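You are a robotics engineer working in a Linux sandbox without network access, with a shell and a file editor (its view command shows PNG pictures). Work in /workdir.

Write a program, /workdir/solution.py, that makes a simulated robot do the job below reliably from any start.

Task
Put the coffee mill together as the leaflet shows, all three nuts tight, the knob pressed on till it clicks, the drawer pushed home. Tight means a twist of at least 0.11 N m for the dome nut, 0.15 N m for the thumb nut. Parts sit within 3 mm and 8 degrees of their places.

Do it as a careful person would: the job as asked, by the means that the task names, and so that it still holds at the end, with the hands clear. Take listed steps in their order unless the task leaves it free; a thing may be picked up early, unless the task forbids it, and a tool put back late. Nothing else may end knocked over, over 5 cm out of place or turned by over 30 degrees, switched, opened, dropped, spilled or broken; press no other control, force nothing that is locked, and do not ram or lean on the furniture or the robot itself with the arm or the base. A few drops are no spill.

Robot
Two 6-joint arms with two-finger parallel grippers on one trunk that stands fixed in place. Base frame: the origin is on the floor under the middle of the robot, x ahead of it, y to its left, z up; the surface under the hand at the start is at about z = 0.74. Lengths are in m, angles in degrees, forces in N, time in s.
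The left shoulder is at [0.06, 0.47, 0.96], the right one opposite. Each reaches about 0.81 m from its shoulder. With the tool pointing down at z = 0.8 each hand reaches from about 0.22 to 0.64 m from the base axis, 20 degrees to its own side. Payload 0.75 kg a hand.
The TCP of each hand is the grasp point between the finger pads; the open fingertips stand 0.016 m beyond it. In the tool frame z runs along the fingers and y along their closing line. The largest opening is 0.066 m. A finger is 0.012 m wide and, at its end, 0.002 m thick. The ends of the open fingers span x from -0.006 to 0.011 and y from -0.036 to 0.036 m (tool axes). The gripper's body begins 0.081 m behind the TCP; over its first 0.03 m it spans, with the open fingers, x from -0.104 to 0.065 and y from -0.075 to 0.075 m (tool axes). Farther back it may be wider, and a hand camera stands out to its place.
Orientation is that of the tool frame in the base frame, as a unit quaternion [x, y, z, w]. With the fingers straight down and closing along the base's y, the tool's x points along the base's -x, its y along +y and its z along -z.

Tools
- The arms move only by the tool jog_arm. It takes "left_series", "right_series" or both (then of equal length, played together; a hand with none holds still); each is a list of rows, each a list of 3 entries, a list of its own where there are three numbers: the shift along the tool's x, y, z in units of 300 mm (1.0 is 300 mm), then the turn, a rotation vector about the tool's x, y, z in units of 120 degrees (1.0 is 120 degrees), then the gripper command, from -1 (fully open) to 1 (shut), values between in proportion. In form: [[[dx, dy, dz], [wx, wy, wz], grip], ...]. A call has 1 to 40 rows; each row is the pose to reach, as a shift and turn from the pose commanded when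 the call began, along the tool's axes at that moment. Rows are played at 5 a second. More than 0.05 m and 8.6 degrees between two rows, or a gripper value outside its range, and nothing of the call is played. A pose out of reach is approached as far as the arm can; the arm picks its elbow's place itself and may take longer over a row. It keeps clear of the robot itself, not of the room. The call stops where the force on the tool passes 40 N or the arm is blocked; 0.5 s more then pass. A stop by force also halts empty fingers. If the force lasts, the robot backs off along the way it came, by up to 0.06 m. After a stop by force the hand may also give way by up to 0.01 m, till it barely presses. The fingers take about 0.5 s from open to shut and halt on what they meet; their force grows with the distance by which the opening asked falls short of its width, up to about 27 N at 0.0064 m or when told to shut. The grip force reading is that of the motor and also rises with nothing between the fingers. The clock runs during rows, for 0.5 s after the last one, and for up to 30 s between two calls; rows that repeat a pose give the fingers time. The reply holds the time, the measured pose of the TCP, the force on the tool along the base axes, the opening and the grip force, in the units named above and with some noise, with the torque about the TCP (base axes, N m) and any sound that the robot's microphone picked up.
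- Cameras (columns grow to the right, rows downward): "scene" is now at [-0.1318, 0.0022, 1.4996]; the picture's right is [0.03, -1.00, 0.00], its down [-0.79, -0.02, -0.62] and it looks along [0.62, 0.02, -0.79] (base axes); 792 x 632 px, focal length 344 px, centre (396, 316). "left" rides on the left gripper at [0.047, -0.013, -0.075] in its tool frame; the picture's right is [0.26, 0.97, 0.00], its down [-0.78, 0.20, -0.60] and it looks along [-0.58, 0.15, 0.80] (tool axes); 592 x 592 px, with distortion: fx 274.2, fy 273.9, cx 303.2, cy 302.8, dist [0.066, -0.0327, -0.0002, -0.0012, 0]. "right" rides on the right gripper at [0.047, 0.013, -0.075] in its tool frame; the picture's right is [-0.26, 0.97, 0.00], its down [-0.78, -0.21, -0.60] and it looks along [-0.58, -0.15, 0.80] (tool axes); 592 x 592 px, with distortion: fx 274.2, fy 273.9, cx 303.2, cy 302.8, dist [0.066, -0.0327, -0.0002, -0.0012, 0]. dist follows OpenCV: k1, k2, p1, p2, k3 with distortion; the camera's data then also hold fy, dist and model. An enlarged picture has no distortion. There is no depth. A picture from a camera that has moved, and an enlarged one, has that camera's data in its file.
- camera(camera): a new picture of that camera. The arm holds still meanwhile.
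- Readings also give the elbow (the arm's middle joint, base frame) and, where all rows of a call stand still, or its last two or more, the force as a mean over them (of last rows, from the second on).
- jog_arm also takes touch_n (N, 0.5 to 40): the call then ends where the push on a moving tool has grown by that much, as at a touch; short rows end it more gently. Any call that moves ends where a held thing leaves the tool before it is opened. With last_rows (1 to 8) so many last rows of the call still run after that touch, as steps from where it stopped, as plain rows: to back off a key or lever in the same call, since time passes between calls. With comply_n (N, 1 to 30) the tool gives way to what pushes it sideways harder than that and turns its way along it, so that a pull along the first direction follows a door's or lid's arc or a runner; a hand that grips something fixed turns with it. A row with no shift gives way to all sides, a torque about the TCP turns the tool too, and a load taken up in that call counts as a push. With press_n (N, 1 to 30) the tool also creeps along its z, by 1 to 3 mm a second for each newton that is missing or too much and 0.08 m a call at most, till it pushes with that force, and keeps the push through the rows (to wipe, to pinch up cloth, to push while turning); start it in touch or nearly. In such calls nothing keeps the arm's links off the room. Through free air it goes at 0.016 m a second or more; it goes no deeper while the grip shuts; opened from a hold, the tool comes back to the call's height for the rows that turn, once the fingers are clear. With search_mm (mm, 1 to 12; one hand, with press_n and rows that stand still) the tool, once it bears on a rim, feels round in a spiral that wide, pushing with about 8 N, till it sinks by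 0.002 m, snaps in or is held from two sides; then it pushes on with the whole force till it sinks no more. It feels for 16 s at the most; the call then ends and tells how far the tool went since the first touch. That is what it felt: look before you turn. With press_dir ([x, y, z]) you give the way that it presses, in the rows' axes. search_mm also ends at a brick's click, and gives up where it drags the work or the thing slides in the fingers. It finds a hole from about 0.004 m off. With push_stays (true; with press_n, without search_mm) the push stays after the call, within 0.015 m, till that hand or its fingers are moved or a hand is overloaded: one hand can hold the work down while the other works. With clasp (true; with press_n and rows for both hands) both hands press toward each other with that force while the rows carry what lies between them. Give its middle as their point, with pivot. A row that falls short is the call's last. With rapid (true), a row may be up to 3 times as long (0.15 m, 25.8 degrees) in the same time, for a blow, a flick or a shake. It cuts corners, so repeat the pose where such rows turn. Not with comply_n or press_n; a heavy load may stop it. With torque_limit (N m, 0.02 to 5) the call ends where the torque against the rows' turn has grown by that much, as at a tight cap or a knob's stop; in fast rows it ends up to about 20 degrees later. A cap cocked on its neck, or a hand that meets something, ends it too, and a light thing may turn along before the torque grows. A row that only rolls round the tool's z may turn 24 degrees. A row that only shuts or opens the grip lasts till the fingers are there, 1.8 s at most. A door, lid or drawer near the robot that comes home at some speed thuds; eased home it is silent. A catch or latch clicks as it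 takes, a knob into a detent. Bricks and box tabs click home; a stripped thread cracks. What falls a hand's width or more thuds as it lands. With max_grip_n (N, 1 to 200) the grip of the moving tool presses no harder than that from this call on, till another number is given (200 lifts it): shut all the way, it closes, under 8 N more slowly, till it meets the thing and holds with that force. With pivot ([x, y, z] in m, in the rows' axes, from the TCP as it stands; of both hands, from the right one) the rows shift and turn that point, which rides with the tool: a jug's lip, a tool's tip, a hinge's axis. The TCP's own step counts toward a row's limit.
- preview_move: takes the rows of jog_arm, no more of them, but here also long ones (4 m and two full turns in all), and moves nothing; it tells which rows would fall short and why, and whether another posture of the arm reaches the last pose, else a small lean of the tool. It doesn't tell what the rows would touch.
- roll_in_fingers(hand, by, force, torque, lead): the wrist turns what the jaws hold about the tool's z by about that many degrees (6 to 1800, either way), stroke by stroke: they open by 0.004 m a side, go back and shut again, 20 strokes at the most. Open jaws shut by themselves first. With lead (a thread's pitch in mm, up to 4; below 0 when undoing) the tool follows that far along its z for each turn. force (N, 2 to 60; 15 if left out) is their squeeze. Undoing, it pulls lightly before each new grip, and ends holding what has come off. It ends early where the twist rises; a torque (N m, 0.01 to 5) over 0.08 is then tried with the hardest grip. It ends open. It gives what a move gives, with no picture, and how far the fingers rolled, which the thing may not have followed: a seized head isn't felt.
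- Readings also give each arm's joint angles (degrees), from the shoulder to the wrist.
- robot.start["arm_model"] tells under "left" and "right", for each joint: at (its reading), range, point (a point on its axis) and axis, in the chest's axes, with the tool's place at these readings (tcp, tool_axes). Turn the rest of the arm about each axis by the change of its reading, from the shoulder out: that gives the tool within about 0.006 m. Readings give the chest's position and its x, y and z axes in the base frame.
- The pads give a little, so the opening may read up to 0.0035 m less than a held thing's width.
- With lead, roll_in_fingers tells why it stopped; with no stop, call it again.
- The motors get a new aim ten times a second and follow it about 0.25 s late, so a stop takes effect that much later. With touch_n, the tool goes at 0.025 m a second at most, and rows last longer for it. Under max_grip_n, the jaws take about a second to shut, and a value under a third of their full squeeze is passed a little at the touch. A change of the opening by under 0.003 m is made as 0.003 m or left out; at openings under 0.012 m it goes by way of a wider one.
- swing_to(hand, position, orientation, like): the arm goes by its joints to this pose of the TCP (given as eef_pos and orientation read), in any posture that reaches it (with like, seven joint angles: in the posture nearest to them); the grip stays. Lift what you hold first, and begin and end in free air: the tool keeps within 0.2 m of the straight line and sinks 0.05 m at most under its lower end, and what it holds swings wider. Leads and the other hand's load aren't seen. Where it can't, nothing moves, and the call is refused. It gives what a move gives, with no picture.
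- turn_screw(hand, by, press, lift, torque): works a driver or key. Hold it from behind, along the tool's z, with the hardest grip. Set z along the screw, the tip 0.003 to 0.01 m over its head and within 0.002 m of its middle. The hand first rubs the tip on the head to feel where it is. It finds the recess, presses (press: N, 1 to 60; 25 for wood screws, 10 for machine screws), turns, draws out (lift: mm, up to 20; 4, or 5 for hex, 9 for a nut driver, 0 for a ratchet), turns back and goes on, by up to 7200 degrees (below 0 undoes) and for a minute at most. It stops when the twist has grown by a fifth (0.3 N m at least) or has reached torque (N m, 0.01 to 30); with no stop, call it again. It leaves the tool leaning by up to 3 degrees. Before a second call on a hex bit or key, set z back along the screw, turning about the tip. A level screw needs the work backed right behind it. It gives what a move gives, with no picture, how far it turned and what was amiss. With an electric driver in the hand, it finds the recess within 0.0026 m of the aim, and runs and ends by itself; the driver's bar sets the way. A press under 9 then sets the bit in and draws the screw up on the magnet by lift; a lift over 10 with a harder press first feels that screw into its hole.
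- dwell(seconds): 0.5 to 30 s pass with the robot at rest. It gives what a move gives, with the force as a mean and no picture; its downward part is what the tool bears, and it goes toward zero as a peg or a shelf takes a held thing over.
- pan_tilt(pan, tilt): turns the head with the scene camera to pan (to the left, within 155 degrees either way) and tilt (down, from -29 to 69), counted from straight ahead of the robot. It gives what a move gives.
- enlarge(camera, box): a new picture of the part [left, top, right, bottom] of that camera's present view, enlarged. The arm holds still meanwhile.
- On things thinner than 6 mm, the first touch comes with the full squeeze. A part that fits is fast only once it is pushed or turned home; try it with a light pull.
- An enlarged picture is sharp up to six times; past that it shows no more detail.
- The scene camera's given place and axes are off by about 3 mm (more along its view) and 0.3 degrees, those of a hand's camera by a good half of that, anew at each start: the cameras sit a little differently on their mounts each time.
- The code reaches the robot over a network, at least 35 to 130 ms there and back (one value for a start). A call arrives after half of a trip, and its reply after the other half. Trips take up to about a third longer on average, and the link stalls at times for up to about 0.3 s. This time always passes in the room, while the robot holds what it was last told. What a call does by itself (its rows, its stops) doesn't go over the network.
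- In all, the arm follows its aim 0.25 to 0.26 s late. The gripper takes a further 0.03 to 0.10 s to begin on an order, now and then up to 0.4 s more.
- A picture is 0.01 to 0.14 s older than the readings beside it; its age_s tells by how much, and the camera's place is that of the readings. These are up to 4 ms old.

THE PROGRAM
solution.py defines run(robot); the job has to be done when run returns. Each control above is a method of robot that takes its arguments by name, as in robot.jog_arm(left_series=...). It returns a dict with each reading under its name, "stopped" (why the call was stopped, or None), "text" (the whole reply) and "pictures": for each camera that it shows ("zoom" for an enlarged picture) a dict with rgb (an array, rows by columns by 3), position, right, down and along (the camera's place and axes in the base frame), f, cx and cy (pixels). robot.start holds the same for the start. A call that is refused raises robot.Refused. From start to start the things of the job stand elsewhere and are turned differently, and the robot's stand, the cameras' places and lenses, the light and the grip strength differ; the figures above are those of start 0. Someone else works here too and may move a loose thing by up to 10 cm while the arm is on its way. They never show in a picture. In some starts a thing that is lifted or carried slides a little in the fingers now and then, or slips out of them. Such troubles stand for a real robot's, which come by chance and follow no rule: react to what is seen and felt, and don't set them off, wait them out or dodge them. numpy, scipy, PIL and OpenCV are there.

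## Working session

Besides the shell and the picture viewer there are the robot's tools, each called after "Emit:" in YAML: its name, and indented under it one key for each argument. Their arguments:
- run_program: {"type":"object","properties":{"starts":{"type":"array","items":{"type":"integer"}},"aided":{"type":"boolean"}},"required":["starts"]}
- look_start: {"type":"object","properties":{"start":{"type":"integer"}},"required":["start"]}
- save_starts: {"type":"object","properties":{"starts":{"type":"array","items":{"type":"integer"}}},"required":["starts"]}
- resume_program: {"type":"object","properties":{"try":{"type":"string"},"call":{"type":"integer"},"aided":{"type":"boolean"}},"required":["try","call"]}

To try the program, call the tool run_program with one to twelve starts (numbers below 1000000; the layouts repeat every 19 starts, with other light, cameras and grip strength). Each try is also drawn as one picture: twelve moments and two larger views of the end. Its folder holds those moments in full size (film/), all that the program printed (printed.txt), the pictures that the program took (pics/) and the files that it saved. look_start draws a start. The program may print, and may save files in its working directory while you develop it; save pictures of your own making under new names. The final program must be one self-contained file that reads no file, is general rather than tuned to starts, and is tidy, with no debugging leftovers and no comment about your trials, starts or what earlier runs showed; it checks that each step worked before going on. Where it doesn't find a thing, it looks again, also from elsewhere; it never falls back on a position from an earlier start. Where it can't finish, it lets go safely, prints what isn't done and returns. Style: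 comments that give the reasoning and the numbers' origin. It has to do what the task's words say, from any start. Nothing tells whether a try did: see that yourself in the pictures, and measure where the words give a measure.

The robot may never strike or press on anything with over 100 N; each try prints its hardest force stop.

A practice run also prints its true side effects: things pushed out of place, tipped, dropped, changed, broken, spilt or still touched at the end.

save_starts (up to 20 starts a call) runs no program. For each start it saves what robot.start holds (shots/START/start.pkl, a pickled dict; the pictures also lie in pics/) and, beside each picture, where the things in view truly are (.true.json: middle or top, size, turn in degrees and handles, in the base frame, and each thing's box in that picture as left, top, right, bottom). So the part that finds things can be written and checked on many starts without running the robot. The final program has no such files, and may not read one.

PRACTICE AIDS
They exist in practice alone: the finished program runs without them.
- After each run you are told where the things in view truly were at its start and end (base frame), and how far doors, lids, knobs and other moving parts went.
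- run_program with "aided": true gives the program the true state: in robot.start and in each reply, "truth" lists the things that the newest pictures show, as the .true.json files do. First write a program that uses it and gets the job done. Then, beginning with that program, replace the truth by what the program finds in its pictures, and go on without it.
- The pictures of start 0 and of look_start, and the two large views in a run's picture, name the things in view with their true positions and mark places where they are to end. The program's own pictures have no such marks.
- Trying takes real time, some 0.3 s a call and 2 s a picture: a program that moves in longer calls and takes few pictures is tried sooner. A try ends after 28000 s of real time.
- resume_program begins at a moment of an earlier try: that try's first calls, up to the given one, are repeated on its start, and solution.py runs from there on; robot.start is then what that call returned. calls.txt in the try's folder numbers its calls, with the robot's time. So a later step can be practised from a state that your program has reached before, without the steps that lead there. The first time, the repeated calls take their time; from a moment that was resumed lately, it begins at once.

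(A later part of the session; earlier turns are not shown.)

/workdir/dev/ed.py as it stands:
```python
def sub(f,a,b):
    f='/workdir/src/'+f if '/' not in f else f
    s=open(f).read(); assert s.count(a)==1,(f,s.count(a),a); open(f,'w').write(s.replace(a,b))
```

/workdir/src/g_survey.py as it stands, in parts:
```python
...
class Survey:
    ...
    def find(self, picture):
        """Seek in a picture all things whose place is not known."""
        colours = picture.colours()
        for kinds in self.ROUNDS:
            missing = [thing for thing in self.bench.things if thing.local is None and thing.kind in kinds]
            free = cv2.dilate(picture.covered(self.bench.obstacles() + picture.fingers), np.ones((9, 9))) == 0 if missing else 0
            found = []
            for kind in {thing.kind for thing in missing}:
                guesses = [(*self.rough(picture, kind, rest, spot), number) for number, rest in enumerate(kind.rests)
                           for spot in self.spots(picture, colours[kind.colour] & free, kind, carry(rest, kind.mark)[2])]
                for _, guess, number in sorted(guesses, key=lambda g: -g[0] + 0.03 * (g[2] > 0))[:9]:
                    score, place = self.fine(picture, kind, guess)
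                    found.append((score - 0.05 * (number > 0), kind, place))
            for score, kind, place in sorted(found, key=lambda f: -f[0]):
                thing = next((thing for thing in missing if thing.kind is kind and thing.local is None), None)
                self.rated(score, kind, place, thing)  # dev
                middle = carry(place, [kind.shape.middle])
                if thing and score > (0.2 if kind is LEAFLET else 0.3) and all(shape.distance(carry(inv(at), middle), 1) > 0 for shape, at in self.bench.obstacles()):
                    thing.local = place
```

View /tmp/a.png

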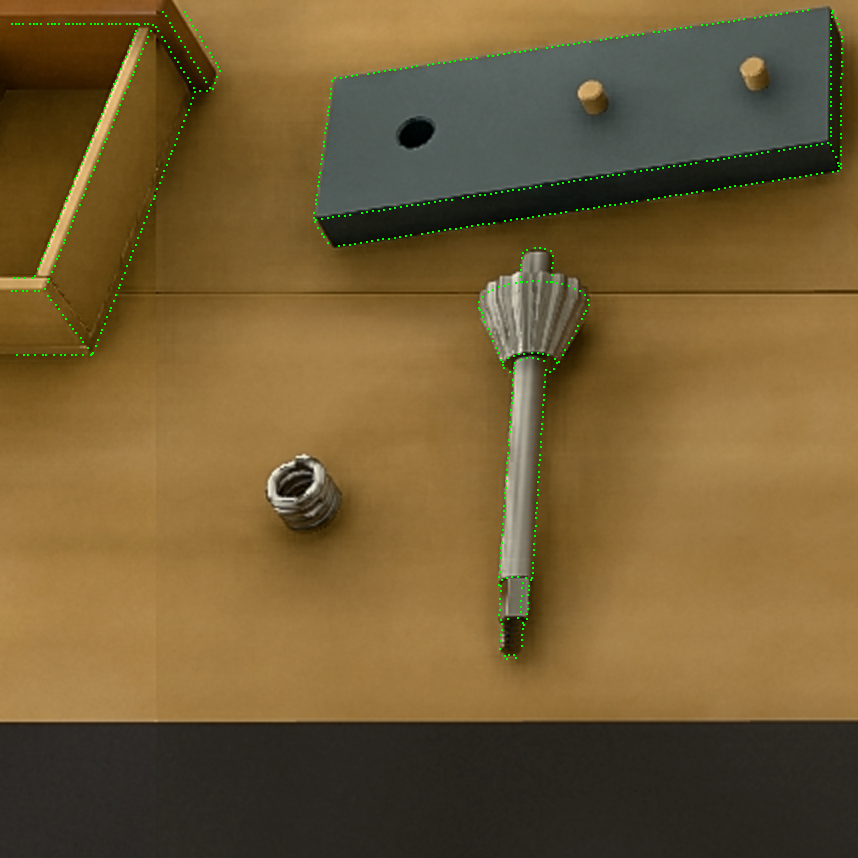

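```bash
cd /workdir; python - <<'E'
exec(open('/workdir/dev/ed.py').read())
sub('g_survey.py','''        for kinds in self.ROUNDS:
            missing''','''        for kinds in self.ROUNDS + self.ROUNDS[3:]:
            missing''')
E
grep -v creep runs/031_start0/printed.txt | cut -c1-230 | head -75
```

```text
plan thumb nut left 0.17 tilt 0.0
 fit 29 call 203 t 255.9: thumb nut [ 8.9 -2.9 0.7] [0. 0. 0.] | thumb:0.95(281)
 fit 30 call 205 t 258.1: thumb nut [0.1 0. 0.5] [ 0. -0. 0.] | thumb:0.93(276)
pick thumb nut left miss [0.3 0.1 0.3] [ 0.  -0.2 -0.1]
gap 0.02 0.0209
 fit 31 call 217 t 271.0: thumb nut [ 0.  0.1 -0.4] [-0.3 -0.2 0. ]; case [-0.2 1.5 -1.6] [0.2 0.1 0. ]; cone burr [0. 0. 0.] [0. 0.4 0.5] | case:0.86(330)/0.99(122) cone:0.92(83)/0.00(0) ring:0.00(0)/0.00(0) hopper:0.89(168)/0.76
gate -1.5703168881822105 [-0.3 -1.   0.6]
left 0.5310029402156857
 fit 32 call 231 t 282.0: thumb nut [ 0.4 0. -0.1] [-0.1 -0.3 0. ]; case [ 0.1 -0.3 0.9] [ 0.2 0. -0.2]; cone burr [0. 0. 0.] [-0.4 0.7 1. ] | case:0.83(336)/0.55(64) cone:0.87(133)/0.00(0) ring:1.00(6)/0.00(0) hopper:0.82(223)/0.
height thumb nut [-0.3  0.6  7. ] 0.431223553905106 -2.7209084230005315e-05
on thread 0.007006435361252561
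height thumb nut [-0.6  0.6  6.6] 0.3739222737167695 -1.801794850809512e-05
 fit 33 call 236 t 297.2: case [-0.2 0.3 0.3] [-0. -0.1 -0.3]; cone burr [0. 0. 0.] [0. 0. 0.]; thumb nut [-0.1 0. -0.1] [0. 0. 0.] | case:0.91(325)/0.38(8) cone:0.00(0)/0.00(0) ring:1.00(9)/0.00(0) hopper:0.95(134)/0.68(47) thumb
height thumb nut [-0.1  0.   5.8] 0.0 0.0
0 True twist 0.0 gap 0.02 hand [-0.8 -0.6 -0.6] [ 3.2 -4.5 -0.3] [([0.363, 0.092, 0.786], -7.0, [0.74, 0.833]), ([0.294, 0.101, 0.84], 112.0, [0.829, 0.851])]
 fit 34 call 239 t 306.9: case [-0.7 0.1 -0.1] [0. 0. 0.]; cone burr [0. 0. 0.] [0. 0. 0.]; thumb nut [-0.1 0.  0.4] [0. 0. 0.] | case:0.89(324)/0.67(9) cone:0.00(0)/0.00(0) ring:1.00(8)/0.00(0) hopper:0.95(133)/0.69(49) thumb:0.9
height thumb nut [-0.2  0.1  5.5] 0.0 0.0
1 True twist -0.01 gap 0.02 hand [-1.  -0.7 -0.5] [ 2.7 -7.6  0.1] [([0.363, 0.092, 0.786], -7.0, [0.74, 0.833]), ([0.293, 0.101, 0.84], -62.0, [0.829, 0.851])]
 fit 35 call 242 t 319.8: case [-0.2 -0.8 0.1] [-0.  0.1 -0.2]; cone burr [0. 0. 0.] [0. 0. 0.]; thumb nut [-0.1 -0. -0.1] [0. 0. 0.] | case:0.89(314)/0.60(10) cone:0.00(0)/0.00(0) ring:0.89(9)/0.00(0) hopper:0.96(132)/0.80(50) th
height thumb nut [-0.3  0.   4.6] 0.0 0.0
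2 True twist 0.03 gap 0.02 hand [ 0.  -0.1 -0.2] [-3.   3.8  0. ] [([0.363, 0.092, 0.786], -7.0, [0.74, 0.833]), ([0.293, 0.1, 0.839], 82.0, [0.828, 0.85])]
 fit 36 call 245 t 331.1: case [-0.  0.4 -0. ] [0. 0.1 0.3]; cone burr [0. 0. 0.] [0. 0. 0.]; thumb nut [-0.1 -0.  0.4] [0. 0. 0.] | case:0.90(317)/0.92(12) cone:0.00(0)/0.00(0) ring:1.00(8)/0.00(0) hopper:0.98(127)/0.80(51) thumb
height thumb nut [-0.4  0.   4.3] 0.0 0.0
3 True twist -0.01 gap 0.02 hand [-0.2 -0.2 -1.1] [-2.7  1.5 -0.3] [([0.362, 0.092, 0.786], -7.0, [0.74, 0.833]), ([0.293, 0.101, 0.839], -125.0, [0.828, 0.85])]
 fit 37 call 248 t 342.0: case [-0.4 0.2 -0.4] [-0. 0. 0.]; cone burr [0. 0. 0.] [0. 0. 0.]; thumb nut [-0.1 -0.  0.3] [0. 0. 0.] | case:0.90(322)/0.82(11) cone:0.00(0)/0.00(0) ring:0.89(9)/0.00(0) hopper:0.94(136)/0.78(54) thumb:
height thumb nut [-0.4  0.   3.9] 0.0 0.0
4 True twist -0.0 gap 0.0205 hand [-0.8 -0.5 -1.7] [-2.   1.9 -0.1] [([0.362, 0.092, 0.786], -7.0, [0.74, 0.833]), ([0.292, 0.101, 0.838], 36.0, [0.827, 0.849])]
 fit 38 call 251 t 352.9: case [-0.2 -0.6 -0.1] [-0.1 -0. -0.1]; cone burr [0. 0. 0.] [0. 0. 0.]; thumb nut [-0. -0.  0.4] [0. 0. 0.] | case:0.91(325)/0.50(12) cone:0.00(0)/0.00(0) ring:1.00(8)/0.00(0) hopper:0.98(129)/0.62(55) th
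height thumb nut [-0.5 -0.   3.6] 0.0 0.0
5 True twist 0.05 gap 0.02 hand [-0.9 -0.6 -2. ] [ 0.8 -2.2 -0.7] [([0.362, 0.092, 0.786], -7.0, [0.74, 0.833]), ([0.292, 0.1, 0.838], -159.0, [0.826, 0.849])]
 fit 39 call 254 t 363.8: case [-0.1 -0.3 -0.2] [0. 0. 0.2]; cone burr [0. 0. 0.] [0. 0. 0.]; thumb nut [ 0. -0.1 0.4] [0. 0. 0.] | case:0.90(323)/0.55(11) cone:0.00(0)/0.00(0) ring:1.00(8)/0.00(0) hopper:0.97(129)/0.69(54) thumb:
height thumb nut [-0.4 -0.1  3.3] 0.0 0.0
6 True twist 0.11 gap 0.02 hand [-0.9 -0.5 -1.6] [-0.4 -1.3 -0.1] [([0.362, 0.091, 0.786], -7.0, [0.74, 0.833]), ([0.292, 0.099, 0.837], -9.0, [0.826, 0.848])]
 fit 40 call 257 t 375.1: case [-0.3 -0.2 0.1] [-0. -0.  0.2]; cone burr [0. 0. 0.] [0. 0. 0.]; thumb nut [-0. -0. 0.] [0. 0. 0.] | case:0.90(314)/0.69(13) cone:0.00(0)/0.00(0) ring:0.89(9)/0.00(0) hopper:0.95(131)/0.82(55) thumb:
height thumb nut [-0.5 -0.1  2.6] 0.0 0.0
7 True twist 0.02 gap 0.0205 hand [-0.1 -0.  -2.3] [ 1.9 -2.4  0.7] [([0.362, 0.091, 0.786], -7.0, [0.74, 0.833]), ([0.292, 0.099, 0.836], 126.0, [0.825, 0.847])]
 fit 41 call 260 t 388.4: case [ 0. -0.2 -0.1] [ 0. -0. -0.]; cone burr [0. 0. 0.] [0. 0. 0.]; thumb nut [-0. -0.1 0.3] [0. 0. 0.] | case:0.92(319)/0.71(14) cone:0.00(0)/0.00(0) ring:0.89(9)/0.00(0) hopper:0.95(132)/0.75(56) thumb
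height thumb nut [-0.5 -0.1  2.2] 0.0 0.0
8 True twist 0.0 gap 0.0203 hand [-0.6 -0.3 -2.7] [-1.6  0.3  0.8] [([0.361, 0.091, 0.786], -6.0, [0.74, 0.833]), ([0.292, 0.099, 0.836], -79.0, [0.825, 0.847])]
 fit 42 call 263 t 399.9: case [ 0. -0.5 -0.1] [-0.  0.  0.2]; cone burr [0. 0. 0.] [0. 0. 0.]; thumb nut [-0. -0.  0.2] [0. 0. 0.] | case:0.90(319)/0.50(16) cone:0.00(0)/0.00(0) ring:1.00(8)/0.00(0) hopper:0.96(130)/0.72(58) thum
height thumb nut [-0.5 -0.2  1.6] 0.0 0.0
9 True twist 0.06 gap 0.02 hand [-0.3 -0.2 -3.1] [ 2.6 -4.8  4.4] [([0.361, 0.09, 0.786], -6.0, [0.74, 0.833]), ([0.292, 0.098, 0.835], 82.0, [0.824, 0.846])]
 fit 43 call 266 t 413.8: case [-0.2 -0.  0. ] [ 0. -0.  0.5]; cone burr [0. 0. 0.] [0. 0. 0.]; thumb nut [ 0. -0.  0.6] [0. 0. 0.] | case:0.87(319)/0.50(14) cone:0.00(0)/0.00(0) ring:1.00(8)/0.00(0) hopper:0.95(128)/0.79(58) thum
height thumb nut [-0.5 -0.2  1.5] 0.0 0.0
10 True twist 0.17 gap 0.02 hand [-0.6 -0.3 -3.4] [-1.2  0.4  0.4] [([0.361, 0.09, 0.786], -6.0, [0.74, 0.833]), ([0.292, 0.097, 0.835], -3.0, [0.824, 0.846])]
 fit 44 call 269 t 427.9: case [-0. -0.6 0.1] [-0. 0. 0.]; cone burr [0. 0. 0.] [0. 0. 0.]; thumb nut [ 0. -0.  0.7] [0. 0. 0.] | case:0.88(320)/0.64(14) cone:0.00(0)/0.00(0) ring:1.00(8)/0.00(0) hopper:0.97(132)/0.88(58) thumb:0.
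height thumb nut [-0.5 -0.2  1.5] 0.0 0.0
11 True twist 0.12 gap 0.02 hand [-0.6 -0.3 -3.2] [-1.1  1.   1. ] [([0.361, 0.09, 0.786], -6.0, [0.74, 0.833]), ([0.292, 0.097, 0.835], -3.0, [0.824, 0.846])]
 fit 45 call 272 t 439.9: case [-0.1 -0.6 0.1] [-0.1 0.  0. ]; cone burr [0. 0. 0.] [0. 0. 0.]; thumb nut [0.1 0.2 0.1] [0. 0. 0.] | case:0.90(319)/0.79(14) cone:0.00(0)/0.00(0) ring:0.89(9)/0.00(0) hopper:0.95(132)/0.63(57) thumb
height thumb nut [-0.3 -0.   0.9] 0.0 0.0
12 True twist 0.14 gap 0.02 hand [-0.4 -0.2 -3.5] [-2.3  1.3  2.5] [([0.361, 0.089, 0.786], -6.0, [0.74, 0.833]), ([0.291, 0.096, 0.835], -4.0, [0.824, 0.846])]
 fit 46 call 275 t 453.5: case [-0.3 -0.3 0.2] [ 0.2 -0.  0.4]; cone burr [0. 0. 0.] [0. 0. 0.]; thumb nut [0. 0.1 0.6] [0. 0. 0.] | case:0.90(317)/1.00(14) cone:0.00(0)/0.00(0) ring:1.00(9)/0.00(0) hopper:0.98(132)/0.67(58) thumb
height thumb nut [-0.3  0.1  0.8] 0.0 0.0
13 True twist 0.14 gap 0.02 hand [-0.2 -0.1 -3.1] [-3.3  3.6  1.7] [([0.361, 0.089, 0.786], -6.0, [0.74, 0.833]), ([0.291, 0.096, 0.835], -4.0, [0.824, 0.846])]
 fit 47 call 278 t 466.9: case [ 0. -0.3 -0.1] [ 0.1 -0.  0.2]; cone burr [0. 0. 0.] [0. 0. 0.]; thumb nut [0. 0. 0.7] [0. 0. 0.] | case:0.92(319)/0.71(14) cone:0.00(0)/0.00(0) ring:0.89(9)/0.00(0) hopper:0.93(136)/0.69(58) thumb:
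height thumb nut [-0.3  0.1  0.8] 0.0 0.0
14 True twist 0.16 gap 0.02 hand [-0.4 -0.2 -3.5] [-2.1  1.1  1.8] [([0.361, 0.088, 0.786], -6.0, [0.74, 0.833]), ([0.291, 0.095, 0.835], -4.0, [0.824, 0.846])]
 fit 48 call 281 t 478.5: case [-0.2 -0.3 0.1] [ 0. -0.  0.2]; cone burr [0. 0. 0.] [0. 0. 0.]; thumb nut [0. 0. 0.7] [0. 0. 0.] | case:0.89(319)/0.79(14) cone:0.00(0)/0.00(0) ring:1.00(9)/0.00(0) hopper:0.99(132)/0.69(58) thumb:0
height thumb nut [-0.3  0.2  0.8] 0.0 0.0
15 True twist 0.08 gap 0.02 hand [-0.3 -0.2 -3.3] [-2.5  2.3  0. ] [([0.361, 0.088, 0.786], -5.0, [0.74, 0.833]), ([0.291, 0.095, 0.835], -5.0, [0.824, 0.846])]
=== down at call 281 t 478.5 cpu 20
0 twist 0.178 48.8 48.299552685593696 [ 2.9 -4.2  2.1]
1 twist 0.129 47.9 47.29955268559369 [ 1.7 -3.9  3. ]
2 twist 0.132 47.3 46.29955268559369 [-1.1  2.7 -2.3]
3 twist 0.07 45.7 45.299552685593696 [ 0.4 -1.2 -0.3]
4 twist 0.019 44.4 44.29955268559369 [ 0.  -1.3  0.2]
5 twist 0.151 44.1 43.29955268559369 [-1.   2.2 -1.5]
6 twist 0.069 42.6 42.29955268559369 [ 1.  -2.2 -0.6]
7 twist 0.06 41.8 41.29955268559368 [ 0.5 -1.4  1.6]
8 twist 0.192 41.3 40.299552685593696 [-2.   3.2 -2.1]
9 twist 0.14 39.6 39.29955268559369 [-2.5  1.4 -0.2]
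10 twist 0.211 38.9 38.29955268559369 [-3.1  5.  -2.5]
11 twist 0.208 38.3 37.29955268559369 [ 2.2 -4.8  2.6]
12 twist 0.239 37.3 36.29955268559369 [ 1.9 -4.2  2.8]
13 twist 0.249 36.3 35.29955268559368 [ 2.3 -4.9  2.1]
```

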